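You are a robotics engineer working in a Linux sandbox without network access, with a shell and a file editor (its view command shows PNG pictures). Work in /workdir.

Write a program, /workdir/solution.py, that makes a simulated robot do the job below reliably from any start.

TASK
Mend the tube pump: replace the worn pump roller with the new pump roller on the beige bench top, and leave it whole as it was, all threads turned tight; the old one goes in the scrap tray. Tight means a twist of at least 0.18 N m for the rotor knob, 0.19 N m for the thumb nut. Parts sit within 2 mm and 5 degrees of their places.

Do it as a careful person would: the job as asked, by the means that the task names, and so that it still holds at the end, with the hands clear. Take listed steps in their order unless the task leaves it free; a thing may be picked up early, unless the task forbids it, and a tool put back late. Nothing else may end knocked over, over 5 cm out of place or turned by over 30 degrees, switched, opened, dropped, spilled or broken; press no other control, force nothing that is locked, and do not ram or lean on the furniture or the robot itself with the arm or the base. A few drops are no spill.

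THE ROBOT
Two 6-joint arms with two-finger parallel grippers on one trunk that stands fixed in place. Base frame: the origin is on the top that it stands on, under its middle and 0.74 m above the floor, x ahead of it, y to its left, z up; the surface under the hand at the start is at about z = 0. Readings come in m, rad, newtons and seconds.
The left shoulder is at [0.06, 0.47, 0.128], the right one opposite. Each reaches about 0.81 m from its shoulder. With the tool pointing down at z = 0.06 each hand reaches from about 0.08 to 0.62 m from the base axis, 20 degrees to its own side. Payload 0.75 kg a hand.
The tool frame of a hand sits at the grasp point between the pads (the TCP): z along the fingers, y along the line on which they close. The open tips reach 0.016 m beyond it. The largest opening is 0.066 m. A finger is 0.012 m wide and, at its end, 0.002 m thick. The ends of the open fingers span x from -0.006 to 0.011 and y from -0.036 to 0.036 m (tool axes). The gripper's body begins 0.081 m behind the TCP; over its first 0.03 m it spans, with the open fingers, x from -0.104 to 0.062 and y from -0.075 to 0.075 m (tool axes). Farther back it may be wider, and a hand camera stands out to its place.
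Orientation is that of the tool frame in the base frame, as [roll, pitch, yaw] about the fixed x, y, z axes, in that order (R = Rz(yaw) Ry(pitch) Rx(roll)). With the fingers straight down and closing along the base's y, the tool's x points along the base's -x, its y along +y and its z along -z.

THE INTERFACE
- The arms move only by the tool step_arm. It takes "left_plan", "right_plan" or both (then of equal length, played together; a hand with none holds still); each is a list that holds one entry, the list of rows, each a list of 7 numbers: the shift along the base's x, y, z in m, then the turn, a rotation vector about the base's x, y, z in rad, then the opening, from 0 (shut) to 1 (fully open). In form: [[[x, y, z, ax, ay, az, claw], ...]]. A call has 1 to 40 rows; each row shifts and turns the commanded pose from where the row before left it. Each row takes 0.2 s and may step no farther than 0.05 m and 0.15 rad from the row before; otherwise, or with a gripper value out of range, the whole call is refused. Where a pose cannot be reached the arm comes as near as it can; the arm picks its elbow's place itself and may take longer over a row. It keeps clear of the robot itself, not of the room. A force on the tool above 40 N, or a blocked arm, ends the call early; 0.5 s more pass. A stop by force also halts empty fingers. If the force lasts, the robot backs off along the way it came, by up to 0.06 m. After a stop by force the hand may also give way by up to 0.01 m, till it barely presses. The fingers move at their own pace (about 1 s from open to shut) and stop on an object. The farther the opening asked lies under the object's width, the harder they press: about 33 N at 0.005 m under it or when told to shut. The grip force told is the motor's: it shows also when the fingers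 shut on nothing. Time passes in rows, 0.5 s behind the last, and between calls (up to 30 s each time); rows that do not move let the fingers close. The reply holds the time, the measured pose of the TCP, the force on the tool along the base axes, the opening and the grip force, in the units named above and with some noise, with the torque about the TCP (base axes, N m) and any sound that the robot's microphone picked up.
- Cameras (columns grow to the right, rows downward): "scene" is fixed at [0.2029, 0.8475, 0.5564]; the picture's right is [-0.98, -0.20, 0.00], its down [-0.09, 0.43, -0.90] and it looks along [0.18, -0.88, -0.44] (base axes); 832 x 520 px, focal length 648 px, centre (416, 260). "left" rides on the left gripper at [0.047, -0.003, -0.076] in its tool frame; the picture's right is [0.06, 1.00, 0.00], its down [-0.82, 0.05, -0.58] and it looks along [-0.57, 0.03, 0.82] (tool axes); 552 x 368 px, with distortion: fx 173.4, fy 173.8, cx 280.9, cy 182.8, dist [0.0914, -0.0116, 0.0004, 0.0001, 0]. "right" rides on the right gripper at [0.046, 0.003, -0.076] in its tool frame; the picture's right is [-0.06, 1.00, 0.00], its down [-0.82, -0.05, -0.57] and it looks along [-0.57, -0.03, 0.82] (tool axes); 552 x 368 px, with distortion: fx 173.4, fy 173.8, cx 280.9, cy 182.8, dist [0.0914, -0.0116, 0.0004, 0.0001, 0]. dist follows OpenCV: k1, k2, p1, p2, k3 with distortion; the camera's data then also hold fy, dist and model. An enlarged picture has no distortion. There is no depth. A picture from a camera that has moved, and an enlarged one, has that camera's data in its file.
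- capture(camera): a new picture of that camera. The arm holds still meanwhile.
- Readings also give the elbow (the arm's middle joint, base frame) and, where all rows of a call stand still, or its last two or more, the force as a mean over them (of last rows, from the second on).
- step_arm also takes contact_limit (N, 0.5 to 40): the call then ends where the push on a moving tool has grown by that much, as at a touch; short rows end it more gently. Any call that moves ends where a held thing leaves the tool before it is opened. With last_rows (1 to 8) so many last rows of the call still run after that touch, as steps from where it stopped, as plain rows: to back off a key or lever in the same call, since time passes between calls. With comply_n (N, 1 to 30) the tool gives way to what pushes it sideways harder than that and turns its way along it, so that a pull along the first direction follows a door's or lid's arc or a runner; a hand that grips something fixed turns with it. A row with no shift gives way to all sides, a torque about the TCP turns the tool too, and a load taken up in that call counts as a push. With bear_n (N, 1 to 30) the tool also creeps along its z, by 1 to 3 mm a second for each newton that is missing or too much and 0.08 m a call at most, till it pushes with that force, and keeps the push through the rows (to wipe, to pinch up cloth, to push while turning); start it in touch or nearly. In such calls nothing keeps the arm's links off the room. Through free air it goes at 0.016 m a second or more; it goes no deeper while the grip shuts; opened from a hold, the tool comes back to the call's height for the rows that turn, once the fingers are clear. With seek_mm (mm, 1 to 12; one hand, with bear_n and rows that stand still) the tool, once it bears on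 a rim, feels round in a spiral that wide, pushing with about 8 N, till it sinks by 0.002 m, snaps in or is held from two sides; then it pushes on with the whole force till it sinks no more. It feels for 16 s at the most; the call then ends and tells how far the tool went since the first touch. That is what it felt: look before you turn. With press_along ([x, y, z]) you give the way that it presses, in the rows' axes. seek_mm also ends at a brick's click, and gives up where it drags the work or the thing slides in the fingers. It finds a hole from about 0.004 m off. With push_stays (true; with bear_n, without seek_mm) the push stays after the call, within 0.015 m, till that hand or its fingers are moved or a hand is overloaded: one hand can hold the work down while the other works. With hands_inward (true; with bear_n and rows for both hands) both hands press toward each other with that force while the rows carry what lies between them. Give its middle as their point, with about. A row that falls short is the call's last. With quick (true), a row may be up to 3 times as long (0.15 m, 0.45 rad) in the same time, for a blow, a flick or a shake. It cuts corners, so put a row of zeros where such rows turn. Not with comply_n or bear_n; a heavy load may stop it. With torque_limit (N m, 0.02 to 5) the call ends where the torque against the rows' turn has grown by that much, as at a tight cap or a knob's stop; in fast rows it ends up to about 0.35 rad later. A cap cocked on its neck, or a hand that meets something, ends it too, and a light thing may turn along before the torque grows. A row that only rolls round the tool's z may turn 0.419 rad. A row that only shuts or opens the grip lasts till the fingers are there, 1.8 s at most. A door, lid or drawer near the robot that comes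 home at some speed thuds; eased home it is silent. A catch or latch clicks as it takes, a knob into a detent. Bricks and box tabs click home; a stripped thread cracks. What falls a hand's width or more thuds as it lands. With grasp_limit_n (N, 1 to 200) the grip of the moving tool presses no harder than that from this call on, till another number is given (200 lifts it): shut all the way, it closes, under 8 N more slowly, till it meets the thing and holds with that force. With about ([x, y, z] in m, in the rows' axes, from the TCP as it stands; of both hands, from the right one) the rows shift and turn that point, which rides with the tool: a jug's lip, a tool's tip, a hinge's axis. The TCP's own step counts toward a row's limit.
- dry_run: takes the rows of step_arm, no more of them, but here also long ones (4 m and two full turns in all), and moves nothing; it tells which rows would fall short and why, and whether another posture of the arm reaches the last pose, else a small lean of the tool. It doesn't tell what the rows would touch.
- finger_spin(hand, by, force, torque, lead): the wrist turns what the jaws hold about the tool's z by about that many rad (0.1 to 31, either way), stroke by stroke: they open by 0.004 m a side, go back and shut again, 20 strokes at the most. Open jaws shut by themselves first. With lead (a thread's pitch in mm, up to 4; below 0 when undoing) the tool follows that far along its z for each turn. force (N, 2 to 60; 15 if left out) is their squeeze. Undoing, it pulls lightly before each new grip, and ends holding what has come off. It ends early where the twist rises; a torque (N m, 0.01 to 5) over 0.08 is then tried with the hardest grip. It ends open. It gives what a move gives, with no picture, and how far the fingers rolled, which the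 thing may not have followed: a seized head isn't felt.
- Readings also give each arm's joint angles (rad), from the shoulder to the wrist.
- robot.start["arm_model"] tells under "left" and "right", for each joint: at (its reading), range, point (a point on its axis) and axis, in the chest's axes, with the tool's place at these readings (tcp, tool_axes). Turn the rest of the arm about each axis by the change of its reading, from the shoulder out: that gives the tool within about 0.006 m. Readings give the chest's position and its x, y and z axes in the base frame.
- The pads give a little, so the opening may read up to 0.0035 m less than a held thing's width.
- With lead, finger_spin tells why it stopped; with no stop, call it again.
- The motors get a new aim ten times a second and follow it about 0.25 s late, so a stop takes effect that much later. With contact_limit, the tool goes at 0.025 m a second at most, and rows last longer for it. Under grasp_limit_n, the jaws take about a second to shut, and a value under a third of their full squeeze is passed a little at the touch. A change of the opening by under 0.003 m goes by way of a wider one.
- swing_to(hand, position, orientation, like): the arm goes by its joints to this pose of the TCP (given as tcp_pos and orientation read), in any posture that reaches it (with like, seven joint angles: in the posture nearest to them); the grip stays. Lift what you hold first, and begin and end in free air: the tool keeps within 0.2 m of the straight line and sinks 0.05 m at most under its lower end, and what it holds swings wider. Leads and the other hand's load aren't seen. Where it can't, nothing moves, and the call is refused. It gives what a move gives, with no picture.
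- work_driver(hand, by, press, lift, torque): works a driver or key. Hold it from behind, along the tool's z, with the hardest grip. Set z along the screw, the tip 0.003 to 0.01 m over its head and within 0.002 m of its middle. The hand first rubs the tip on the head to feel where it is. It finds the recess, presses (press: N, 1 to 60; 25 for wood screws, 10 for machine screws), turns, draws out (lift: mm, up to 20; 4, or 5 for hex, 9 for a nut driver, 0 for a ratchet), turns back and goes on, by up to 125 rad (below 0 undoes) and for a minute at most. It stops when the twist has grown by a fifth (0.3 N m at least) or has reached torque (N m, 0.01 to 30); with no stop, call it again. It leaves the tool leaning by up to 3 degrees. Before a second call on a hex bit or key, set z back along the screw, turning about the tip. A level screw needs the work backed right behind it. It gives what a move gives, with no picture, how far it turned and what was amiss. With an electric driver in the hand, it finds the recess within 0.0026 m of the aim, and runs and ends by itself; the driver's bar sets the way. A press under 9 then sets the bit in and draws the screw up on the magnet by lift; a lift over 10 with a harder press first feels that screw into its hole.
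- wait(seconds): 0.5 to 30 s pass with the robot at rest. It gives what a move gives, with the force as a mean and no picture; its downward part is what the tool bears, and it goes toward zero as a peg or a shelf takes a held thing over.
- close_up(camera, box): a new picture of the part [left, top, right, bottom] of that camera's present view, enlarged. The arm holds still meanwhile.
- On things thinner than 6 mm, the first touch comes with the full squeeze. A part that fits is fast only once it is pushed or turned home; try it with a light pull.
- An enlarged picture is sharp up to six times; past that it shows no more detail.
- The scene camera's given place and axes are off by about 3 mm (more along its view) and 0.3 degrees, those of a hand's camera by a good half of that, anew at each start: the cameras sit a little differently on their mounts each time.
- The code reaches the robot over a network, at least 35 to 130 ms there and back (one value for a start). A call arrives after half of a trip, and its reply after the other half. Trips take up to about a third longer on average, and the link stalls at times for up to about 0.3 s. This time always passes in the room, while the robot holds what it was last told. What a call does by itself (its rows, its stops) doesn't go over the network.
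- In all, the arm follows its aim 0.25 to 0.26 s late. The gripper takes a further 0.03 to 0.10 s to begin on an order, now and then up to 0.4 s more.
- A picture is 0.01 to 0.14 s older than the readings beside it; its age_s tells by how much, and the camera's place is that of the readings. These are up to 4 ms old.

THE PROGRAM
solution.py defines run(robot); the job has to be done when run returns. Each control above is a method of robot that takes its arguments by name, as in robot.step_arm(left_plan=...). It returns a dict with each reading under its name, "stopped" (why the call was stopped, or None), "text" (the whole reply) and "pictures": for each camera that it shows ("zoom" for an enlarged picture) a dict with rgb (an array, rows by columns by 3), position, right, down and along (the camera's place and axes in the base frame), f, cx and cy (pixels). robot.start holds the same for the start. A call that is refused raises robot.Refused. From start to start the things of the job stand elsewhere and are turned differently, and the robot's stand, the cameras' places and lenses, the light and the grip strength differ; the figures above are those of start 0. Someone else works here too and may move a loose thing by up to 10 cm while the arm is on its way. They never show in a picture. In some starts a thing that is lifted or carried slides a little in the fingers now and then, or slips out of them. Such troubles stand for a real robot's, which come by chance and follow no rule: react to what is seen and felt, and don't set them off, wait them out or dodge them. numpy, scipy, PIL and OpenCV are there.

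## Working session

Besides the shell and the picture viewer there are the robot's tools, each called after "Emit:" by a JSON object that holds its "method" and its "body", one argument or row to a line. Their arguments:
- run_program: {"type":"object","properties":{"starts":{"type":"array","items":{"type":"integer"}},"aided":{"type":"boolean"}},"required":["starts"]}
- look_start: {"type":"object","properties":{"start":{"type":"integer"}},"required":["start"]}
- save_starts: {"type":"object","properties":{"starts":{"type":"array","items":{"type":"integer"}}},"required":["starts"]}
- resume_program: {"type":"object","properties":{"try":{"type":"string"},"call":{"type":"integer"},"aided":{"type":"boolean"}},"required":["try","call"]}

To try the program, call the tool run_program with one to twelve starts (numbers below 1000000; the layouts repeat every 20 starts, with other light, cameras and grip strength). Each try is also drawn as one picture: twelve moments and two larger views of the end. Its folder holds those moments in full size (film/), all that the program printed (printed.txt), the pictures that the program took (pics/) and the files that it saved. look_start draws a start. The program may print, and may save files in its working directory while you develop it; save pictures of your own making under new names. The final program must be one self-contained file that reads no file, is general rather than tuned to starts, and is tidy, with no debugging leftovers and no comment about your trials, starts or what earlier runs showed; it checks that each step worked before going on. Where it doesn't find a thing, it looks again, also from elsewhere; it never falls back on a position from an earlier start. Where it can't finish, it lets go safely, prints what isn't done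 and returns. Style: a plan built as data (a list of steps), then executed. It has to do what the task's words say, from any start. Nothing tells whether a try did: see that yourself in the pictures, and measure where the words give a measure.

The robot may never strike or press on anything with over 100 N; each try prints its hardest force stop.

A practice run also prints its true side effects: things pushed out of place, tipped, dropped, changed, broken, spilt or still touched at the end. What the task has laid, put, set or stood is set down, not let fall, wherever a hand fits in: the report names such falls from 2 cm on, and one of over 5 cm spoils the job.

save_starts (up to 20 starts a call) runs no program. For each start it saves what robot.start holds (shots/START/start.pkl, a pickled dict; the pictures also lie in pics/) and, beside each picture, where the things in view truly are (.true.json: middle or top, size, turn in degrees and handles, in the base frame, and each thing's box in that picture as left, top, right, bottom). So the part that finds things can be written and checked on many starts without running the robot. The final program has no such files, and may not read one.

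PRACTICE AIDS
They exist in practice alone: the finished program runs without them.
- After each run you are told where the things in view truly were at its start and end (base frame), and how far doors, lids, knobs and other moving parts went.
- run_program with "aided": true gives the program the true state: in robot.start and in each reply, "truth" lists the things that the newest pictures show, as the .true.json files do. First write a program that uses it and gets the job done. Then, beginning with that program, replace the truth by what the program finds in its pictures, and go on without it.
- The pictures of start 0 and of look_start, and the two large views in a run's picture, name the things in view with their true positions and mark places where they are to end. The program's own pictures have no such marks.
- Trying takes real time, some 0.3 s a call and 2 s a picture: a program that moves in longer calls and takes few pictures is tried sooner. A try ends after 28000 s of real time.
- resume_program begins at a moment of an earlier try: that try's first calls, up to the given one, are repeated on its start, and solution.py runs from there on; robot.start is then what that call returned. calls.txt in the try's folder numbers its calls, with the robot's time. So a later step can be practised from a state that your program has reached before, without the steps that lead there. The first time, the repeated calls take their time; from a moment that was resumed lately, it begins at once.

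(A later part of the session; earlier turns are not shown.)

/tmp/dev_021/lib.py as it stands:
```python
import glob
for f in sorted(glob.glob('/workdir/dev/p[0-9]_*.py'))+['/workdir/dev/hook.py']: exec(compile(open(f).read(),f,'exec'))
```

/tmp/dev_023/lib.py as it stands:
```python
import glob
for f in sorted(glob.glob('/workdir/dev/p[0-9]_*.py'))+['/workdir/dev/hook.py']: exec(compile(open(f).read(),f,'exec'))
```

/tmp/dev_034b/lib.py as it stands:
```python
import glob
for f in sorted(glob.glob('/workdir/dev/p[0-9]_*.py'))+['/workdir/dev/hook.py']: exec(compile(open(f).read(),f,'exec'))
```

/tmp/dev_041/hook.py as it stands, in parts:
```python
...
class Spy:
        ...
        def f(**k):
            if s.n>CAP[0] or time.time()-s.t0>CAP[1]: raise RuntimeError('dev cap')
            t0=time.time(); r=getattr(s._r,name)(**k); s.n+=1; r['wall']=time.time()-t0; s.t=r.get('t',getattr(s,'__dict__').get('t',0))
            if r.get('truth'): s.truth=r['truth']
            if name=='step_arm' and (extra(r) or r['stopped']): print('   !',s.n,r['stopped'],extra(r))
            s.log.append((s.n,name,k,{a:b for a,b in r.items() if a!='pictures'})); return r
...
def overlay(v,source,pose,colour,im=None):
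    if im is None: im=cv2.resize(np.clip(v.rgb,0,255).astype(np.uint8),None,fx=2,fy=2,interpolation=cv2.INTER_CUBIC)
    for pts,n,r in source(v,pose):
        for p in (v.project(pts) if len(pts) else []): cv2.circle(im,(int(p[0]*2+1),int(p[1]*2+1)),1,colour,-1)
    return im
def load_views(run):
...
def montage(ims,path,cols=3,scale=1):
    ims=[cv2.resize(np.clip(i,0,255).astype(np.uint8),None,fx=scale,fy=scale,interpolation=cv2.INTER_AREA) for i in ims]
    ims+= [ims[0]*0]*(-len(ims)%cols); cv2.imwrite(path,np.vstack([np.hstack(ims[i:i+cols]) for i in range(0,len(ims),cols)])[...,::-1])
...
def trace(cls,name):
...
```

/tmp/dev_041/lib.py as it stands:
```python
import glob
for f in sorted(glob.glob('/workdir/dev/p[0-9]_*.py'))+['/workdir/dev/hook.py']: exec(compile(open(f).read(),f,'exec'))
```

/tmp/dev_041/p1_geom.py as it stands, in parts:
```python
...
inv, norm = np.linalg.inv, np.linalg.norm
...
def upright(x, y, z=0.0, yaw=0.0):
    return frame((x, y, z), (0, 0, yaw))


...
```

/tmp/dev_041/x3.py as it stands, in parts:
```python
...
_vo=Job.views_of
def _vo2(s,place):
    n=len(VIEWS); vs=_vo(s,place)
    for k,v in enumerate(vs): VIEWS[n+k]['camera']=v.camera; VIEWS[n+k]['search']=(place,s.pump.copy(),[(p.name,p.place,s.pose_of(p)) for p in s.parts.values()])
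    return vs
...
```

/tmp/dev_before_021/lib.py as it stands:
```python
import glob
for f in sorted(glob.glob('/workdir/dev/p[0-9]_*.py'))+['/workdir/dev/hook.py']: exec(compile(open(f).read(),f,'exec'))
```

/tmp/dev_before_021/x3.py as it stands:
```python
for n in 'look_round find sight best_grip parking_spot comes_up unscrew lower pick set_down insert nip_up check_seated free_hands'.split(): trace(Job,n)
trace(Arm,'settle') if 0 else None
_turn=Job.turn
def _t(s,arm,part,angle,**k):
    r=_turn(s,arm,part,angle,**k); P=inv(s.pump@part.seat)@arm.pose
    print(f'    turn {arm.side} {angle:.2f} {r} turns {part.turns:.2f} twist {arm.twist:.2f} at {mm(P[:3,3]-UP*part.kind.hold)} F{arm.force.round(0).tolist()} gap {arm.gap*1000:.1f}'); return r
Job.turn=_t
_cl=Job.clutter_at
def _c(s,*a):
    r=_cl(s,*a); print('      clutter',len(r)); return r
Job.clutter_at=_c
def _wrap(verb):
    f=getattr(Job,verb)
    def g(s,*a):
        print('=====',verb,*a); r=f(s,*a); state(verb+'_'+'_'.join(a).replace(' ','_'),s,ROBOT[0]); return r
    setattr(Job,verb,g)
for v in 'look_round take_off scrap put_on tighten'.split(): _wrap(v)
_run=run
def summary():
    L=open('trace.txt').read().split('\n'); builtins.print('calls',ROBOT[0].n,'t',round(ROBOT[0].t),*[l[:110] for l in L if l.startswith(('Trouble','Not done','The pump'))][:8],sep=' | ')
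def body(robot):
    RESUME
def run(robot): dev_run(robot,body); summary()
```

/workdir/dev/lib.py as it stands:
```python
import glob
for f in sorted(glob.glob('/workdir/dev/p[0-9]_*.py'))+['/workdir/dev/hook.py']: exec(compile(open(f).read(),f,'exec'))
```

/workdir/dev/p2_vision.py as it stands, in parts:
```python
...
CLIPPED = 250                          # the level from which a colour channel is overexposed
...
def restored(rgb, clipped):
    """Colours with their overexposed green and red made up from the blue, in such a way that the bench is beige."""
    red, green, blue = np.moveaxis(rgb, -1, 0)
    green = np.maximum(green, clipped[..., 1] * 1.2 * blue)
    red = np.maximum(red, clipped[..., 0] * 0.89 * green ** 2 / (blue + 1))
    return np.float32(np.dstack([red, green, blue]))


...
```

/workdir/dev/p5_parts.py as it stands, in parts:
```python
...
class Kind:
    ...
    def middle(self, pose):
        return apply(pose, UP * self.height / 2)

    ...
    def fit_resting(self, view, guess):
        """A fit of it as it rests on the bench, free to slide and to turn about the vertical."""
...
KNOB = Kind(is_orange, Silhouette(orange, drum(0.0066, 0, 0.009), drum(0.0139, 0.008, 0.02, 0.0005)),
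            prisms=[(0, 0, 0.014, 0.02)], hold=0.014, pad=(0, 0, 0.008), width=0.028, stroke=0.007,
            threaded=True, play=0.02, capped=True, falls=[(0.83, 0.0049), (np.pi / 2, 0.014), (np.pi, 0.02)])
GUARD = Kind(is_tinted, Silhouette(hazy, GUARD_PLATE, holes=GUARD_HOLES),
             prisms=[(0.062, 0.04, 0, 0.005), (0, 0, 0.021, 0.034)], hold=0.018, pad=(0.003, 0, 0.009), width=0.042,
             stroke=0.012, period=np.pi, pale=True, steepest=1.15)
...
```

Emit:
{"method": "run_program", "body": {
  "starts": [409,437,560,561,562,563,564,565,566,567,568,569]
}}

```text
start 409: the program ran to its end; ended at 629 s after 499 calls; force stops 0; side effects: none; picture: runs/042_start409/film.png
truly, at the start (base frame, m): pump roller middle [0.213, 0.203, 0.011], turned -107.0 degrees; pump roller middle [0.329, 0.066, 0.087], turned -90.0 degrees; rotor disc middle [0.32, 0.05, 0.105], turned -90.0 degrees; pump guard middle [0.32, 0.05, 0.124], turned -90.0 degrees; rotor knob middle [0.32, 0.05, 0.122], turned -90.0 degrees; thumb nut middle [0.32, 0.1, 0.134], turned -90.0 degrees; thumb nut middle [0.32, 0.0, 0.134], turned -90.0 degrees; worn pump roller middle [0.302, 0.05, 0.087], turned -90.0 degrees; pump scrap top [0.462, -0.148, 0.004], turned -100.0 degrees; pump drive middle [0.32, 0.05, 0.06], turned -90.0 degrees; leaflet middle [0.549, 0.153, 0.133], turned -93.0 degrees; scrap tray middle [0.462, -0.148, 0.014], turned -100.0 degrees; pinion middle [0.28, -0.41, 0.011], turned -88.0 degrees
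truly, at the end (base frame, m): pump roller middle [0.301, 0.05, 0.087], turned -4.0 degrees; pump roller middle [0.329, 0.066, 0.087], turned -90.0 degrees; rotor disc middle [0.32, 0.05, 0.105], turned -91.0 degrees; pump guard middle [0.283, -0.236, 0.017], turned -167.0 degrees; rotor knob middle [0.141, 0.154, 0.01], turned -148.0 degrees; thumb nut middle [0.181, 0.075, 0.022], turned -135.0 degrees; thumb nut middle [0.251, -0.092, 0.022], turned -124.0 degrees; worn pump roller middle [0.464, -0.148, 0.015], turned -98.0 degrees; pump scrap top [0.462, -0.147, 0.004], turned -100.0 degrees; pinion middle [0.28, -0.41, 0.011], turned -88.0 degrees; pump drive middle [0.32, 0.05, 0.06], turned -90.0 degrees; clamp finger middle [0.4, -0.45, 0.018], turned -96.0 degrees
19, in _se2
    r=_se(s,part,place); p=s.pose_of(part); print('SEARCHED',part.name,'views',len(VIEWS),r,part.place,mm(apply(inv(s.pump),part.kind.middle(p))),dg(tilt(p))); return r
  File "solution.py", line 1971, in g
    out=f(self,*a,**k); return out
  File "solution.py", line 1259, in search
    views = self.views_of(place, kind)
TypeError: _vo2() takes 2 positional arguments but 3 were given

calls | 499 | t | 629 | Trouble: the knob is not where it was

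start 437: the program ran to its end; ended at 980 s after 772 calls; force stops 0; side effects: none; picture: runs/042_start437/film.png
truly, at the start (base frame, m): pump roller middle [0.322, 0.188, 0.011], turned -97.0 degrees; pump roller middle [0.329, 0.066, 0.087], turned -90.0 degrees; rotor disc middle [0.32, 0.05, 0.105], turned -90.0 degrees; pump guard middle [0.32, 0.05, 0.124], turned -90.0 degrees; rotor knob middle [0.32, 0.05, 0.122], turned -90.0 degrees; thumb nut middle [0.32, 0.1, 0.134], turned -90.0 degrees; thumb nut middle [0.32, 0.0, 0.134], turned -90.0 degrees; worn pump roller middle [0.302, 0.05, 0.087], turned -90.0 degrees; pump scrap top [0.365, -0.217, 0.004], turned -83.0 degrees; pump drive middle [0.32, 0.05, 0.06], turned -90.0 degrees; scrap tray middle [0.365, -0.217, 0.014], turned -83.0 degrees; leaflet middle [0.555, 0.081, 0.133], turned -87.0 degrees; pinion middle [0.28, -0.41, 0.011], turned -88.0 degrees
truly, at the end (base frame, m): pump roller middle [0.301, 0.05, 0.087], turned -141.0 degrees; pump roller middle [0.329, 0.066, 0.087], turned -90.0 degrees; rotor disc middle [0.32, 0.05, 0.105], turned -90.0 degrees; pump guard middle [0.32, 0.049, 0.124], turned -90.0 degrees; rotor knob middle [0.32, 0.05, 0.122], turned 0.0 degrees; thumb nut middle [0.32, 0.1, 0.134], turned -14.0 degrees; thumb nut middle [0.32, 0.0, 0.134], turned 4.0 degrees; worn pump roller middle [0.369, -0.214, 0.015], turned -114.0 degrees; pump scrap top [0.365, -0.217, 0.004], turned -83.0 degrees; pinion middle [0.28, -0.41, 0.011], turned -88.0 degrees; scrap tray middle [0.365, -0.217, 0.014], turned -83.0 degrees; clamp finger middle [0.4, -0.45, 0.018], turned -96.0 degrees; pump drive middle [0.32, 0.05, 0.06], turned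 -90.0 degrees
calls | 772 | t | 980 | The pump is mended.

start 560: the program ran to its end; ended at 337 s after 252 calls; force stops 0; side effects: none; picture: runs/042_start560/film.png
truly, at the start (base frame, m): pump roller middle [0.416, -0.091, 0.011], turned 25.0 degrees; pump roller middle [0.329, 0.034, 0.087], turned -90.0 degrees; rotor disc middle [0.32, 0.05, 0.105], turned -90.0 degrees; pump guard middle [0.32, 0.05, 0.124], turned -90.0 degrees; rotor knob middle [0.32, 0.05, 0.122], turned -90.0 degrees; thumb nut middle [0.32, 0.1, 0.134], turned -90.0 degrees; thumb nut middle [0.32, 0.0, 0.134], turned -90.0 degrees; worn pump roller middle [0.302, 0.05, 0.087], turned -90.0 degrees; pump scrap top [0.279, -0.145, 0.004], turned -84.0 degrees; scrap tray middle [0.279, -0.145, 0.014], turned -84.0 degrees; pump drive middle [0.32, 0.05, 0.06], turned -90.0 degrees; leaflet middle [0.529, 0.193, 0.133], turned -99.0 degrees; pinion middle [0.28, -0.41, 0.011], turned -88.0 degrees
truly, at the end (base frame, m): pump roller middle [0.416, -0.091, 0.011], turned 25.0 degrees; pump roller middle [0.328, 0.033, 0.087], turned -89.0 degrees; rotor disc middle [0.319, 0.049, 0.105], turned -89.0 degrees; pump guard middle [0.138, 0.199, 0.017], turned -116.0 degrees; rotor knob middle [0.319, 0.049, 0.122], turned -89.0 degrees; thumb nut middle [0.18, 0.072, 0.022], turned -165.0 degrees; thumb nut middle [0.309, 0.191, 0.022], turned -138.0 degrees; worn pump roller middle [0.3, 0.048, 0.087], turned -89.0 degrees; pump scrap top [0.279, -0.145, 0.004], turned -84.0 degrees; pinion middle [0.28, -0.41, 0.011], turned -88.0 degrees; pump drive middle [0.319, 0.049, 0.06], turned -89.0 degrees; scrap tray middle [0.279, -0.145, 0.014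], turned -84.0 degrees; leaflet middle [0.529, 0.193, 0.133], turned -99.0 degrees; clamp finger middle [0.4, -0.45, 0.018], turned -96.0 degrees
19, in _se2
    r=_se(s,part,place); p=s.pose_of(part); print('SEARCHED',part.name,'views',len(VIEWS),r,part.place,mm(apply(inv(s.pump),part.kind.middle(p))),dg(tilt(p))); return r
  File "solution.py", line 1971, in g
    out=f(self,*a,**k); return out
  File "solution.py", line 1259, in search
    views = self.views_of(place, kind)
TypeError: _vo2() takes 2 positional arguments but 3 were given

calls | 252 | t | 337 | Trouble: stopped in row 9 (left hand): the held thing left the tool; the commanded pose is now the measured on

start 561: the program ran to its end; ended at 1137 s after 899 calls; force stops 0; side effects: none; picture: runs/042_start561/film.png
truly, at the start (base frame, m): pump roller middle [0.237, 0.035, 0.011], turned -130.0 degrees; pump roller middle [0.379, -0.016, 0.087], turned -90.0 degrees; pump roller middle [0.379, 0.016, 0.087], turned -90.0 degrees; rotor disc middle [0.37, 0.0, 0.105], turned -90.0 degrees; pump guard middle [0.37, 0.0, 0.124], turned -90.0 degrees; rotor knob middle [0.37, 0.0, 0.122], turned -90.0 degrees; thumb nut middle [0.37, 0.05, 0.134], turned -90.0 degrees; thumb nut middle [0.37, -0.05, 0.134], turned -90.0 degrees; worn pump roller middle [0.351, 0.0, 0.087], turned -90.0 degrees; pump scrap top [0.314, -0.197, 0.004], turned -128.0 degrees; pump drive middle [0.37, 0.0, 0.06], turned -90.0 degrees; scrap tray middle [0.314, -0.197, 0.014], turned -128.0 degrees; leaflet middle [0.568, 0.123, 0.133], turned -95.0 degrees; pinion middle [0.33, -0.46, 0.011], turned -88.0 degrees
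truly, at the end (base frame, m): pump roller middle [0.353, 0.003, 0.087], turned 27.0 degrees; pump roller middle [0.382, -0.011, 0.087], turned -86.0 degrees; pump roller middle [0.38, 0.021, 0.087], turned -86.0 degrees; rotor disc middle [0.372, 0.004, 0.105], turned -87.0 degrees; pump guard middle [0.372, 0.005, 0.124], turned -86.0 degrees; rotor knob middle [0.372, 0.004, 0.122], turned -18.0 degrees; thumb nut middle [0.369, 0.054, 0.134], turned 0.0 degrees; thumb nut middle [0.375, -0.046, 0.134], turned 22.0 degrees; worn pump roller middle [0.317, -0.195, 0.015], turned -96.0 degrees; pump scrap top [0.314, -0.197, 0.004], turned -128.0 degrees; pinion middle [0.33, -0.46, 0.011], turned -88.0 degrees; scrap tray middle [0.314, -0.197, 0.014], turned -128.0 degrees
calls | 899 | t | 1137 | Trouble: the hand has strayed from the knob | The pump is mended.

start 562: the program ran to its end; ended at 1002 s after 834 calls; force stops 0; side effects: none; picture: runs/042_start562/film.png
truly, at the start (base frame, m): pump roller middle [0.235, 0.22, 0.011], turned 25.0 degrees; pump roller middle [0.279, -0.016, 0.087], turned -90.0 degrees; rotor disc middle [0.27, 0.0, 0.105], turned -90.0 degrees; pump guard middle [0.27, 0.0, 0.124], turned -90.0 degrees; rotor knob middle [0.27, 0.0, 0.122], turned -90.0 degrees; thumb nut middle [0.27, 0.05, 0.134], turned -90.0 degrees; thumb nut middle [0.27, -0.05, 0.134], turned -90.0 degrees; worn pump roller middle [0.251, 0.0, 0.087], turned -90.0 degrees; pump scrap top [0.383, -0.194, 0.004], turned -59.0 degrees; pump drive middle [0.27, 0.0, 0.06], turned -90.0 degrees; leaflet middle [0.492, 0.118, 0.133], turned -86.0 degrees; scrap tray middle [0.383, -0.194, 0.014], turned -59.0 degrees
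truly, at the end (base frame, m): pump roller middle [0.254, 0.002, 0.087], turned 75.0 degrees; pump roller middle [0.283, -0.012, 0.087], turned -87.0 degrees; rotor disc middle [0.273, 0.003, 0.105], turned -86.0 degrees; pump guard middle [0.273, 0.004, 0.124], turned -87.0 degrees; rotor knob middle [0.273, 0.003, 0.122], turned 10.0 degrees; thumb nut middle [0.27, 0.053, 0.134], turned 53.0 degrees; thumb nut middle [0.276, -0.047, 0.134], turned -1.0 degrees; worn pump roller middle [0.384, -0.195, 0.015], turned -53.0 degrees; pump scrap top [0.383, -0.194, 0.004], turned -59.0 degrees; pinion middle [0.23, -0.46, 0.011], turned -88.0 degrees; clamp finger middle [0.35, -0.5, 0.018], turned -96.0 degrees; scrap tray middle [0.383, -0.194, 0.014], turned -59.0 degrees
calls | 834 | t | 1002 | The pump is mended.

start 563: the program ran to its end; ended at 1040 s after 797 calls; force stops 0; side effects: none; picture: runs/042_start563/film.png
truly, at the start (base frame, m): pump roller middle [0.116, 0.02, 0.011], turned 171.0 degrees; pump roller middle [0.329, 0.034, 0.087], turned -90.0 degrees; rotor disc middle [0.32, 0.05, 0.105], turned -90.0 degrees; pump guard middle [0.32, 0.05, 0.124], turned -90.0 degrees; rotor knob middle [0.32, 0.05, 0.122], turned -90.0 degrees; thumb nut middle [0.32, 0.1, 0.134], turned -90.0 degrees; thumb nut middle [0.32, 0.0, 0.134], turned -90.0 degrees; worn pump roller middle [0.302, 0.05, 0.087], turned -90.0 degrees; pump scrap top [0.47, -0.157, 0.004], turned -75.0 degrees; pump drive middle [0.32, 0.05, 0.06], turned -90.0 degrees; scrap tray middle [0.47, -0.157, 0.014], turned -75.0 degrees; leaflet middle [0.527, 0.187, 0.133], turned -83.0 degrees; pinion middle [0.28, -0.41, 0.011], turned -88.0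 degrees
truly, at the end (base frame, m): pump roller middle [0.302, 0.05, 0.087], turned 126.0 degrees; pump roller middle [0.329, 0.033, 0.087], turned -91.0 degrees; rotor disc middle [0.32, 0.049, 0.105], turned -91.0 degrees; pump guard middle [0.321, 0.049, 0.124], turned -91.0 degrees; rotor knob middle [0.321, 0.049, 0.122], turned -84.0 degrees; thumb nut middle [0.321, 0.099, 0.134], turned -1.0 degrees; thumb nut middle [0.32, -0.001, 0.134], turned -1.0 degrees; worn pump roller middle [0.471, -0.153, 0.015], turned -90.0 degrees; pinion middle [0.28, -0.41, 0.011], turned -88.0 degrees; clamp finger middle [0.4, -0.45, 0.018], turned -96.0 degrees; pump drive middle [0.321, 0.049, 0.06], turned -91.0 degrees
calls | 797 | t | 1040 | The pump is mended.

start 564: the program ran to its end; ended at 978 s after 791 calls; force stops 0; side effects: none; picture: runs/042_start564/film.png
truly, at the start (base frame, m): pump roller middle [0.123, 0.098, 0.011], turned 138.0 degrees; pump roller middle [0.329, 0.016, 0.087], turned -90.0 degrees; rotor disc middle [0.32, 0.0, 0.105], turned -90.0 degrees; pump guard middle [0.32, 0.0, 0.124], turned -90.0 degrees; rotor knob middle [0.32, 0.0, 0.122], turned -90.0 degrees; thumb nut middle [0.32, 0.05, 0.134], turned -90.0 degrees; thumb nut middle [0.32, -0.05, 0.134], turned -90.0 degrees; worn pump roller middle [0.301, 0.0, 0.087], turned -90.0 degrees; pump scrap top [0.243, -0.187, 0.004], turned -71.0 degrees; pump drive middle [0.32, 0.0, 0.06], turned -90.0 degrees; scrap tray middle [0.243, -0.187, 0.014], turned -71.0 degrees; leaflet middle [0.517, 0.004, 0.133], turned -90.0 degrees
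truly, at the end (base frame, m): pump roller middle [0.304, 0.0, 0.087], turned -147.0 degrees; pump roller middle [0.331, -0.017, 0.087], turned -91.0 degrees; pump roller middle [0.331, 0.015, 0.087], turned -91.0 degrees; rotor disc middle [0.322, -0.001, 0.105], turned -91.0 degrees; pump guard middle [0.322, -0.002, 0.124], turned -91.0 degrees; rotor knob middle [0.322, -0.001, 0.122], turned -8.0 degrees; thumb nut middle [0.323, 0.049, 0.134], turned 59.0 degrees; thumb nut middle [0.321, -0.051, 0.134], turned -4.0 degrees; worn pump roller middle [0.245, -0.185, 0.015], turned -55.0 degrees; pump scrap top [0.243, -0.187, 0.004], turned -71.0 degrees; pinion middle [0.28, -0.46, 0.011], turned -88.0 degrees; scrap tray middle [0.243, -0.187, 0.014], turned -71.0 degrees; clamp finger middle [0.4, -0.5, 0.018], turned -96.0 degrees
calls | 791 | t | 978 | The pump is mended.

start 565: the program ran to its end; ended at 1031 s after 814 calls; force stops 0; side effects: none; picture: runs/042_start565/film.png
truly, at the start (base frame, m): pump roller middle [0.285, 0.039, 0.011], turned 176.0 degrees; pump roller middle [0.209, 0.097, 0.087], turned -135.0 degrees; rotor disc middle [0.191, 0.092, 0.105], turned -135.0 degrees; pump guard middle [0.191, 0.092, 0.124], turned -135.0 degrees; rotor knob middle [0.191, 0.092, 0.122], turned -135.0 degrees; thumb nut middle [0.226, 0.127, 0.134], turned -135.0 degrees; thumb nut middle [0.156, 0.057, 0.134], turned -135.0 degrees; worn pump roller middle [0.178, 0.105, 0.087], turned -135.0 degrees; pump scrap top [0.026, -0.132, 0.004], turned -143.0 degrees; leaflet middle [0.43, -0.011, 0.133], turned -133.0 degrees; pump drive middle [0.191, 0.092, 0.06], turned -135.0 degrees; scrap tray middle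 [0.026, -0.132, 0.014], turned -143.0 degrees; leaflet middle [0.577, -0.294, 0.133], turned 45.0 degrees
truly, at the end (base frame, m): pump roller middle [0.174, 0.108, 0.087], turned -3.0 degrees; pump roller middle [0.182, 0.077, 0.087], turned -137.0 degrees; pump roller middle [0.205, 0.099, 0.087], turned -137.0 degrees; rotor disc middle [0.187, 0.095, 0.105], turned -137.0 degrees; pump guard middle [0.187, 0.094, 0.124], turned -137.0 degrees; rotor knob middle [0.187, 0.094, 0.122], turned -148.0 degrees; thumb nut middle [0.223, 0.129, 0.134], turned -58.0 degrees; thumb nut middle [0.151, 0.06, 0.134], turned -96.0 degrees; worn pump roller middle [0.025, -0.127, 0.015], turned -135.0 degrees; pump scrap top [0.026, -0.132, 0.004], turned -143.0 degrees; pump drive middle [0.187, 0.094, 0.06], turned -137.0 degrees; scrap tray middle [0.026, -0.132, 0.014], turned -143.0 degrees; clamp finger middle [-0.106, -0.318, 0.018], turned -141.0 degrees
calls | 814 | t | 1031 | The pump is mended.

start 566: the program ran to its end; ended at 1057 s after 813 calls; force stops 0; side effects: none; picture: runs/042_start566/film.png
truly, at the start (base frame, m): pump roller middle [0.336, 0.129, 0.011], turned -48.0 degrees; pump roller middle [0.379, -0.016, 0.087], turned -90.0 degrees; rotor disc middle [0.37, 0.0, 0.105], turned -90.0 degrees; pump guard middle [0.37, 0.0, 0.124], turned -90.0 degrees; rotor knob middle [0.37, 0.0, 0.122], turned -90.0 degrees; thumb nut middle [0.37, 0.05, 0.134], turned -90.0 degrees; thumb nut middle [0.37, -0.05, 0.134], turned -90.0 degrees; worn pump roller middle [0.351, 0.0, 0.087], turned -90.0 degrees; pump scrap top [0.328, -0.194, 0.004], turned -95.0 degrees; pump drive middle [0.37, 0.0, 0.06], turned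 -90.0 degrees; scrap tray middle [0.328, -0.194, 0.014], turned -95.0 degrees; leaflet middle [0.6, 0.02, 0.133], turned -85.0 degrees
truly, at the end (base frame, m): pump roller middle [0.352, 0.0, 0.087], turned 53.0 degrees; pump roller middle [0.38, -0.016, 0.087], turned -91.0 degrees; rotor disc middle [0.371, 0.0, 0.105], turned -91.0 degrees; pump guard middle [0.37, 0.0, 0.124], turned -91.0 degrees; rotor knob middle [0.371, 0.0, 0.122], turned -3.0 degrees; thumb nut middle [0.371, 0.05, 0.134], turned 1.0 degrees; thumb nut middle [0.37, -0.05, 0.134], turned 8.0 degrees; worn pump roller middle [0.329, -0.193, 0.015], turned -102.0 degrees; pump scrap top [0.328, -0.194, 0.004], turned -95.0 degrees; scrap tray middle [0.328, -0.194, 0.014], turned -95.0 degrees
calls | 813 | t | 1057 | The pump is mended.

start 567: the program ran to its end; ended at 1108 s after 869 calls; force stops 0; side effects: none; picture: runs/042_start567/film.png
truly, at the start (base frame, m): pump roller middle [0.328, -0.094, 0.011], turned 26.0 degrees; pump roller middle [0.329, 0.034, 0.087], turned -90.0 degrees; rotor disc middle [0.32, 0.05, 0.105], turned -90.0 degrees; pump guard middle [0.32, 0.05, 0.124], turned -90.0 degrees; rotor knob middle [0.32, 0.05, 0.122], turned -90.0 degrees; thumb nut middle [0.32, 0.1, 0.134], turned -90.0 degrees; thumb nut middle [0.32, 0.0, 0.134], turned -90.0 degrees; worn pump roller middle [0.302, 0.05, 0.087], turned -90.0 degrees; pump scrap top [0.364, -0.204, 0.004], turned -108.0 degrees; pump drive middle [0.32, 0.05, 0.06], turned -90.0 degrees; scrap tray middle [0.364, -0.204, 0.014], turned -108.0 degrees; leaflet middle [0.552, 0.183, 0.133], turned -86.0 degrees; pinion middle [0.28, -0.41, 0.011], turned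 -88.0 degrees
truly, at the end (base frame, m): pump roller middle [0.302, 0.05, 0.087], turned -61.0 degrees; pump roller middle [0.33, 0.034, 0.087], turned -90.0 degrees; rotor disc middle [0.321, 0.05, 0.105], turned -90.0 degrees; pump guard middle [0.321, 0.05, 0.124], turned -90.0 degrees; rotor knob middle [0.321, 0.05, 0.122], turned -9.0 degrees; thumb nut middle [0.32, 0.1, 0.134], turned 43.0 degrees; thumb nut middle [0.321, 0.0, 0.134], turned -3.0 degrees; worn pump roller middle [0.368, -0.206, 0.015], turned -135.0 degrees; pump scrap top [0.364, -0.204, 0.004], turned -108.0 degrees; pinion middle [0.28, -0.41, 0.011], turned -88.0 degrees; clamp finger middle [0.4, -0.45, 0.018], turned -96.0 degrees; scrap tray middle [0.364, -0.204, 0.014], turned -108.0 degrees; pump drive middle [0.321, 0.05, 0.06], turned -90.0 degrees
calls | 869 | t | 1108 | Trouble: the guard is not between the fingers | The pump is mended.

start 568: the program ran to its end; ended at 1199 s after 906 calls; force stops 0; side effects: none; picture: runs/042_start568/film.png
truly, at the start (base frame, m): pump roller middle [0.279, 0.242, 0.011], turned 77.0 degrees; pump roller middle [0.279, -0.016, 0.087], turned -90.0 degrees; rotor disc middle [0.27, 0.0, 0.105], turned -90.0 degrees; pump guard middle [0.27, 0.0, 0.124], turned -90.0 degrees; rotor knob middle [0.27, 0.0, 0.122], turned -90.0 degrees; thumb nut middle [0.27, 0.05, 0.134], turned -90.0 degrees; thumb nut middle [0.27, -0.05, 0.134], turned -90.0 degrees; worn pump roller middle [0.251, 0.0, 0.087], turned -90.0 degrees; pump scrap top [0.355, -0.248, 0.004], turned -87.0 degrees; pump drive middle [0.27, 0.0, 0.06], turned -90.0 degrees; scrap tray middle [0.355, -0.248, 0.014], turned -87.0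 degrees; leaflet middle [0.477, 0.07, 0.133], turned -93.0 degrees; pinion middle [0.23, -0.46, 0.011], turned -88.0 degrees; clamp finger middle [0.35, -0.5, 0.018], turned -96.0 degrees
truly, at the end (base frame, m): pump roller middle [0.253, 0.001, 0.087], turned 122.0 degrees; pump roller middle [0.281, -0.015, 0.087], turned -89.0 degrees; rotor disc middle [0.271, 0.001, 0.105], turned -90.0 degrees; pump guard middle [0.271, 0.002, 0.124], turned -89.0 degrees; rotor knob middle [0.271, 0.001, 0.122], turned 9.0 degrees; thumb nut middle [0.27, 0.051, 0.134], turned -55.0 degrees; thumb nut middle [0.272, -0.049, 0.134], turned -148.0 degrees; worn pump roller middle [0.357, -0.245, 0.015], turned -67.0 degrees; pump scrap top [0.355, -0.248, 0.004], turned -87.0 degrees; pinion middle [0.23, -0.46, 0.011], turned -88.0 degrees; scrap tray middle [0.355, -0.248, 0.014], turned -87.0 degrees
calls | 906 | t | 1199 | Trouble: the right nut is not where it was | The pump is mended.

start 569: the program ran to its end; ended at 1203 s after 929 calls; force stops 0; side effects: none; picture: runs/042_start569/film.png
truly, at the start (base frame, m): pump roller middle [0.213, 0.203, 0.011], turned -107.0 degrees; pump roller middle [0.329, 0.034, 0.087], turned -90.0 degrees; rotor disc middle [0.32, 0.05, 0.105], turned -90.0 degrees; pump guard middle [0.32, 0.05, 0.124], turned -90.0 degrees; rotor knob middle [0.32, 0.05, 0.122], turned -90.0 degrees; thumb nut middle [0.32, 0.1, 0.134], turned -90.0 degrees; thumb nut middle [0.32, 0.0, 0.134], turned -90.0 degrees; worn pump roller middle [0.302, 0.05, 0.087], turned -90.0 degrees; pump scrap top [0.462, -0.148, 0.004], turned -100.0 degrees; pump drive middle [0.32, 0.05, 0.06], turned -90.0 degrees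; scrap tray middle [0.462, -0.148, 0.014], turned -100.0 degrees; leaflet middle [0.549, 0.153, 0.133], turned -93.0 degrees; pinion middle [0.28, -0.41, 0.011], turned -88.0 degrees
truly, at the end (base frame, m): pump roller middle [0.308, 0.056, 0.087], turned -27.0 degrees; pump roller middle [0.338, 0.044, 0.087], turned -82.0 degrees; rotor disc middle [0.326, 0.058, 0.105], turned -83.0 degrees; pump guard middle [0.326, 0.058, 0.124], turned -82.0 degrees; rotor knob middle [0.326, 0.058, 0.122], turned -49.0 degrees; thumb nut middle [0.32, 0.107, 0.134], turned 7.0 degrees; thumb nut middle [0.333, 0.008, 0.134], turned -56.0 degrees; worn pump roller middle [0.462, -0.146, 0.015], turned -97.0 degrees; pump scrap top [0.462, -0.147, 0.004], turned -100.0 degrees; pinion middle [0.28, -0.41, 0.011], turned -88.0 degrees; clamp finger middle [0.4, -0.45, 0.018], turned -96.0 degrees; pump drive middle [0.326, 0.058, 0.06], turned -82.0 degrees
calls | 929 | t | 1203 | Trouble: stopped in row 7 (left hand): the held thing left the tool; the commanded pose is now the measured on | Trouble: stopped in row 13 (left hand): the held thing left the tool; the commanded pose is now the measured o | The pump is mended.
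```

```bash
cd /workdir; sed -i 's/def _vo2(s,place):/def _vo2(s,place,kind):/; s/vs=_vo(s,place)/vs=_vo(s,place,kind)/' dev/x3.py; for s in 409 561 567; do echo "##### $s"; grep -n -B12 -m1 "^Trouble" runs/042_start$s/trace.txt | cut -c1-170; done; echo; grep -n "best_grip" runs/042_start409/trace.txt | cut -c1-90
```

```text
##### 409
289-[424-443 t549] touch_down(left disc) 0.0006 F[-0.0, 0.0, 7.0] gap 20.7
290-[418-443 t549] insert(left disc)  F[-0.0, 0.0, 7.0] gap 20.7
291-      v91 fit_pump 0.79/266 moved [0.0, 0.3, 0.2] [0.0, -0.0, -0.0]
292-      v91 is_home 0.55/101 moved [-0.2, -0.3, 0.6] [-0.0, 0.0, 0.0]
293-[446-447 t552] is_home(left disc) True F[-2.0, 1.0, -2.0] gap 32.9
294-STATE put_on_disc call 447
295-===== put_on knob
296-[447-447 t552] best_grip(knob) 0.1882 left [0.0, 0.0, 22.0] tilt [0.0, 0.0] yaw 15.0
297-[447-447 t552] best_grip(knob) 0.1882 left [0.0, 0.0, 22.0] tilt [0.0, 0.0] yaw 15.0
298-      v92 fit_resting 0.29/28 moved [-0.1, -0.8, -1.1] [-0.1, 0.0, -0.0]
299-[448-449 t555] sight(left knob) False F[0.0, -2.0, 2.0] gap 48.1
300-[447-449 t555] pick(knob) RAISED Trouble the knob is not where it was
301:Trouble: the knob is not where it was
##### 561
353-    turn left 5.69 True turns 4.29 twist 0.04 at [0.6, 0.1, 11.7] F[-3.0, 4.0, 1.0] gap 26.9
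354-      v103 fit_pump 0.73/177 moved [-0.2, -0.5, -0.2] [0.0, -0.1, 0.0]
355-    turn left 5.69 True turns 3.38 twist 0.05 at [0.1, -0.5, 10.9] F[2.0, -4.0, 6.0] gap 27.0
356-      v104 fit_pump 0.73/183 moved [-0.1, 0.4, -0.1] [0.0, -0.0, -0.0]
357-    turn left 5.70 True turns 2.48 twist 0.04 at [0.6, -0.2, 10.8] F[-0.0, -0.0, -1.0] gap 26.9
358-      v105 fit_pump 0.72/178 moved [-0.0, -0.1, 0.1] [0.0, 0.0, -0.0]
359-    turn left 5.70 True turns 1.57 twist 0.07 at [0.4, -0.4, 13.8] F[-1.0, -1.0, -0.0] gap 27.0
360-      v106 fit_pump 0.75/187 moved [0.2, 0.1, -0.1] [0.0, -0.0, 0.0]
361-   ! 563 stopped in row 23 (left hand): the torque grew by the amount asked; the commanded pose is now the measured one stopped in row 23 (left hand): the torque grew
362-    turn left 5.70 False turns 0.92 twist -0.06 at [1.4, -0.8, 6.8] F[2.0, -4.0, 7.0] gap 26.3
363-      v107 fit_pump 0.72/183 moved [-0.1, -0.1, -0.1] [0.0, 0.2, 0.0]
364-[563-575 t734] nip_up(left knob) RAISED Trouble the hand has strayed from the knob F[4.0, -5.0, 1.0] gap 48.7
365:Trouble: the hand has strayed from the knob
##### 567
378-      v109 fit_pump 0.85/247 moved [0.2, 0.4, 0.7] [0.1, 0.2, 0.0]
379-      v109 is_home 0.97/68 moved [-0.6, -0.1, 0.6] [-0.0, -0.0, -0.0]
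380-[531-532 t694] is_home(left knob) True F[-2.0, 2.0, -3.0] gap 48.1
381-STATE tighten_knob call 532
382-===== put_on guard
383-[532-532 t694] best_grip(guard) 0.1921 left [0.0, 3.0, 27.0] tilt [0.0, 0.0] yaw -90.0
384-[532-532 t694] best_grip(guard) 0.1921 left [0.0, 3.0, 27.0] tilt [0.0, 0.0] yaw -90.0
385-      v110 fit_resting 0.97/154 moved [0.9, 0.0, 0.5] [-0.0, -0.0, 0.1]
386-[534-535 t698] sight(left guard) True F[-1.0, 1.0, -1.0] gap 62.1
387-      v111 fit_resting 0.95/165 moved [-0.6, 0.1, -2.0] [0.2, 0.1, 0.1]
388-[536-537 t700] sight(left guard) True F[0.0, -1.0, 2.0] gap 62.1
389-[532-541 t705] pick(guard) RAISED Trouble the guard is not between the fingers
390:Trouble: the guard is not between the fingers

10:[33-33 t43] best_grip(left nut) 0.1118 left [0.0, 0.0, 44.0] tilt [0.0, 0.0] yaw -90.0
62:[119-119 t161] best_grip(right nut) 0.4269 right [0.0, 0.0, 44.0] tilt [0.0, 0.0] yaw -
109:[200-200 t275] best_grip(guard) 0.4819 right [-0.5, 0.5, 27.5] tilt [-10.0, 10.0] yaw 
131:[226-226 t300] best_grip(knob) 0.1182 left [0.0, 0.0, 22.0] tilt [0.0, 0.0] yaw -90.0
174:[299-299 t409] best_grip(disc) 0.1187 left [0.0, 3.0, 21.0] tilt [0.0, 0.0] yaw -90.0
203:[327-327 t436] best_grip(worn roller) 1.7084 right [0.0, -0.1, 27.4] tilt [-3.7, 13.7]
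204:[327-327 t436] best_grip(worn roller) 1.7084 right [0.0, -0.1, 27.4] tilt [-3.7, 13.7]
219:[358-358 t469] best_grip(new roller) 3.5801 left [-0.8, -2.9, 27.0] tilt [0.0, 0.0] ya
220:[358-358 t469] best_grip(new roller) 3.5801 left [-0.8, -2.9, 27.0] tilt [0.0, 0.0] ya
259:[408-408 t518] best_grip(disc) 0.3105 left [0.0, 3.0, 21.0] tilt [0.0, 0.0] yaw -90.0
260:[408-408 t518] best_grip(disc) 0.3105 left [0.0, 3.0, 21.0] tilt [0.0, 0.0] yaw -90.0
296:[447-447 t552] best_grip(knob) 0.1882 left [0.0, 0.0, 22.0] tilt [0.0, 0.0] yaw 15.0
297:[447-447 t552] best_grip(knob) 0.1882 left [0.0, 0.0, 22.0] tilt [0.0, 0.0] yaw 15.0
```

```bash
cd /workdir; cat tmp/w4.py | head -30; sed -n '165,173p;219,258p' runs/042_start409/trace.txt | cut -c1-130; cat > tmp/z10.py <<'E'
exec(open('/workdir/dev/lib.py').read())
vs=load_views('runs/042_start409')
print([(i,f[0]) for i,v in enumerate(vs) for f in getattr(v,'fits',[])[:1] if 50<i<62])
def dev(v):
    v.rgb=restored(v.rgb,v.shot[0]['rgb']>CLIPPED); return v
import re
L=open('runs/042_start409/trace.txt').read()
i0=int(re.findall(r'v(\d+) fit_resting[^\n]*\n[^\n]*sight\(left knob',L)[0])
ims=[]
for i in (i0,92):
    v=vs[i]; ims.append(cv2.resize(v.shot[0]['rgb'],None,fx=2,fy=2)); dev(v); ims.append(overlay(v,KNOB.edges,v.fits[0][2],(0,255,0)))
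w=load_views('runs/042_start567')
for i in (110,111): ims.append(overlay(w[i],GUARD.edges,w[i].fits[0][2]@inv(upright(*GUARD.middle(w[i].fits[0][1])[:2]))@w[i].fits[0][1],(0,255,0)))
montage(ims,'tmp/a.png',3,.45)
E
python3 tmp/z10.py
```

```text
exec(open('/workdir/dev/lib.py').read())
import sys
log=pickle.load(open(sys.argv[1]+'/log.pkl','rb')); a,b=int(sys.argv[2]),int(sys.argv[3]); s=sys.argv[4]
for n,name,k,r in log:
    if a<=n<=b and s+'_tcp_pos' in r:
        rows=np.array(k.get(s+'_plan',[[[0]*7]])[0]); tot=rows.sum(0)
        print(n,name,len(rows),mm(tot[:3]),dg(tot[3:6]),'claw',round(rows[-1,6],2),'->',mm(r[s+'_tcp_pos']),'F',np.round(r[s+'_ft_force']).tolist(),'T',r[s+'_torque'],'gap',mm(r[s+'_finger_gap']),extra(r)[:80])
      v62 fit_held 0.56/57 moved [0.2, -0.0, -0.1] [-0.4, -0.6, 0.0]
      v62 fit_held 0.55/54 moved [0.3, 0.2, 1.6] [-1.4, 3.1, 0.0]
      v62 fit_held 0.67/68 moved [0.0, -0.0, 0.0] [-0.1, -0.1, -0.0]
[290-295 t406] lower(left knob) -0.0011 F[-0.0, 2.0, 8.0] gap 26.4
      v63 fit_resting 0.72/84 moved [-0.0, -1.6, -2.1] [-0.0, 0.0, 0.0]
[298-299 t409] sight(left knob) True F[0.0, -0.0, -2.0] gap 48.5
[287-299 t409] set_down(left knob)  F[0.0, -0.0, -2.0] gap 48.5
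STATE take_off_knob call 299
===== take_off disc
[358-358 t469] best_grip(new roller) 3.5801 left [-0.8, -2.9, 27.0] tilt [0.0, 0.0] yaw 75.0
[358-358 t469] best_grip(new roller) 3.5801 left [-0.8, -2.9, 27.0] tilt [0.0, 0.0] yaw 75.0
   ! 359 None right hand out of reach, approached as far as the arm can: row 9 (row 9: the arm is stretched; short by 0.004 m and 
      v75 fit_resting 0.83/60 moved [-1.7, -1.2, -0.2] [-0.1, 0.0, -0.0]
[361-362 t481] sight(left new roller) True F[1.0, -1.0, 1.0] gap 38.1
      v76 fit_resting 0.76/75 moved [0.6, 1.0, 0.1] [-0.0, -0.0, -0.0]
[363-364 t482] sight(left new roller) True F[-0.0, -0.0, 1.0] gap 38.1
      v77 fit_held 0.05/4 moved [0.0, -0.7, -0.2] [-0.0, 0.4, 0.0]
      v77 fit_held 0.33/28 moved [-0.3, 1.0, -0.6] [-0.4, -0.8, -0.0]
      v77 fit_held 0.33/26 moved [-0.1, 1.1, -0.1] [-0.3, -1.4, -0.0]
      v77 fit_held 0.31/28 moved [-0.4, 1.5, -0.2] [-0.3, -0.6, 0.0]
      v77 fit_held 0.32/24 moved [0.2, 1.1, 0.7] [-0.1, -1.9, -0.1]
      v77 fit_held 0.29/26 moved [-0.7, 0.4, -1.1] [-0.7, -1.1, 0.0]
      v77 fit_held 0.34/28 moved [0.1, -0.2, -0.2] [-0.1, -0.5, 0.0]
[358-371 t489] pick(new roller) left
      v78 fit_pump 0.80/256 moved [0.5, 2.4, -1.0] [-0.1, -0.3, -0.1]
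      v79 fit_pump 0.81/261 moved [-0.2, -0.1, 0.4] [-0.1, -0.1, 0.0]
      v80 fit_held 0.39/33 moved [-0.4, 1.8, 0.9] [0.6, 1.2, 0.0]
      v80 fit_held 0.40/33 moved [-0.4, 1.6, 0.2] [0.1, 0.4, 0.1]
      v80 fit_held 0.41/34 moved [-0.0, 2.8, 1.1] [0.7, 0.4, -0.1]
      v80 fit_held 0.42/35 moved [-0.7, 0.9, 0.9] [0.4, 1.5, 0.0]
      v80 fit_held 0.27/23 moved [0.2, 5.8, 14.8] [6.9, -2.7, -0.0]
      v80 fit_held 0.39/35 moved [-0.6, 4.0, 7.1] [1.4, 0.7, -0.1]
      v80 fit_held 0.41/34 moved [-0.0, 0.2, 0.5] [0.6, 0.7, 0.0]
      v81 fit_pump 0.77/271 moved [0.1, -0.1, -0.3] [-0.0, 0.0, 0.1]
      v82 fit_held 0.58/48 moved [0.1, -0.5, -1.3] [-1.0, -2.2, 0.0]
      v82 fit_held 0.59/49 moved [0.1, -0.5, -1.3] [-0.9, -2.2, 0.0]
      v82 fit_held 0.58/47 moved [0.4, 1.1, 0.6] [1.8, -3.0, -0.1]
      v82 fit_held 0.56/46 moved [-0.4, -2.5, -3.2] [-2.9, -1.5, 0.1]
      v82 fit_held 0.51/40 moved [0.6, 2.4, 3.7] [3.6, -3.7, -0.2]
      v82 fit_held 0.48/40 moved [-0.9, -5.0, -5.5] [-2.4, -1.3, 0.1]
      v82 fit_held 0.61/51 moved [0.0, -0.0, -0.0] [0.0, -0.1, -0.0]
[386-404 t515] lower(left new roller) 0.0011 F[-0.0, -0.0, 6.0] gap 16.7
[379-404 t515] touch_down(left new roller) 0.0011 F[-0.0, -0.0, 6.0] gap 16.7
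[371-404 t515] insert(left new roller)  F[-0.0, -0.0, 6.0] gap 16.7
      v83 fit_pump 0.80/286 moved [-0.0, 0.1, 0.5] [0.1, -0.0, -0.0]
      v83 is_home 0.35/23 moved [-0.1, -0.5, 1.2] [0.0, -0.0, 0.0]
[407-408 t518] is_home(left new roller) True F[1.0, 0.0, -2.0] gap 29.1
STATE put_on_new_roller call 408
===== put_on disc
[(51, 'fit_pump'), (52, 'fit_pump'), (53, 'fit_pump'), (54, 'fit_pump'), (55, 'fit_pump'), (56, 'fit_pump'), (57, 'fit_pump'), (58, 'fit_pump'), (59, 'fit_pump'), (60, 'fit_held')]
```

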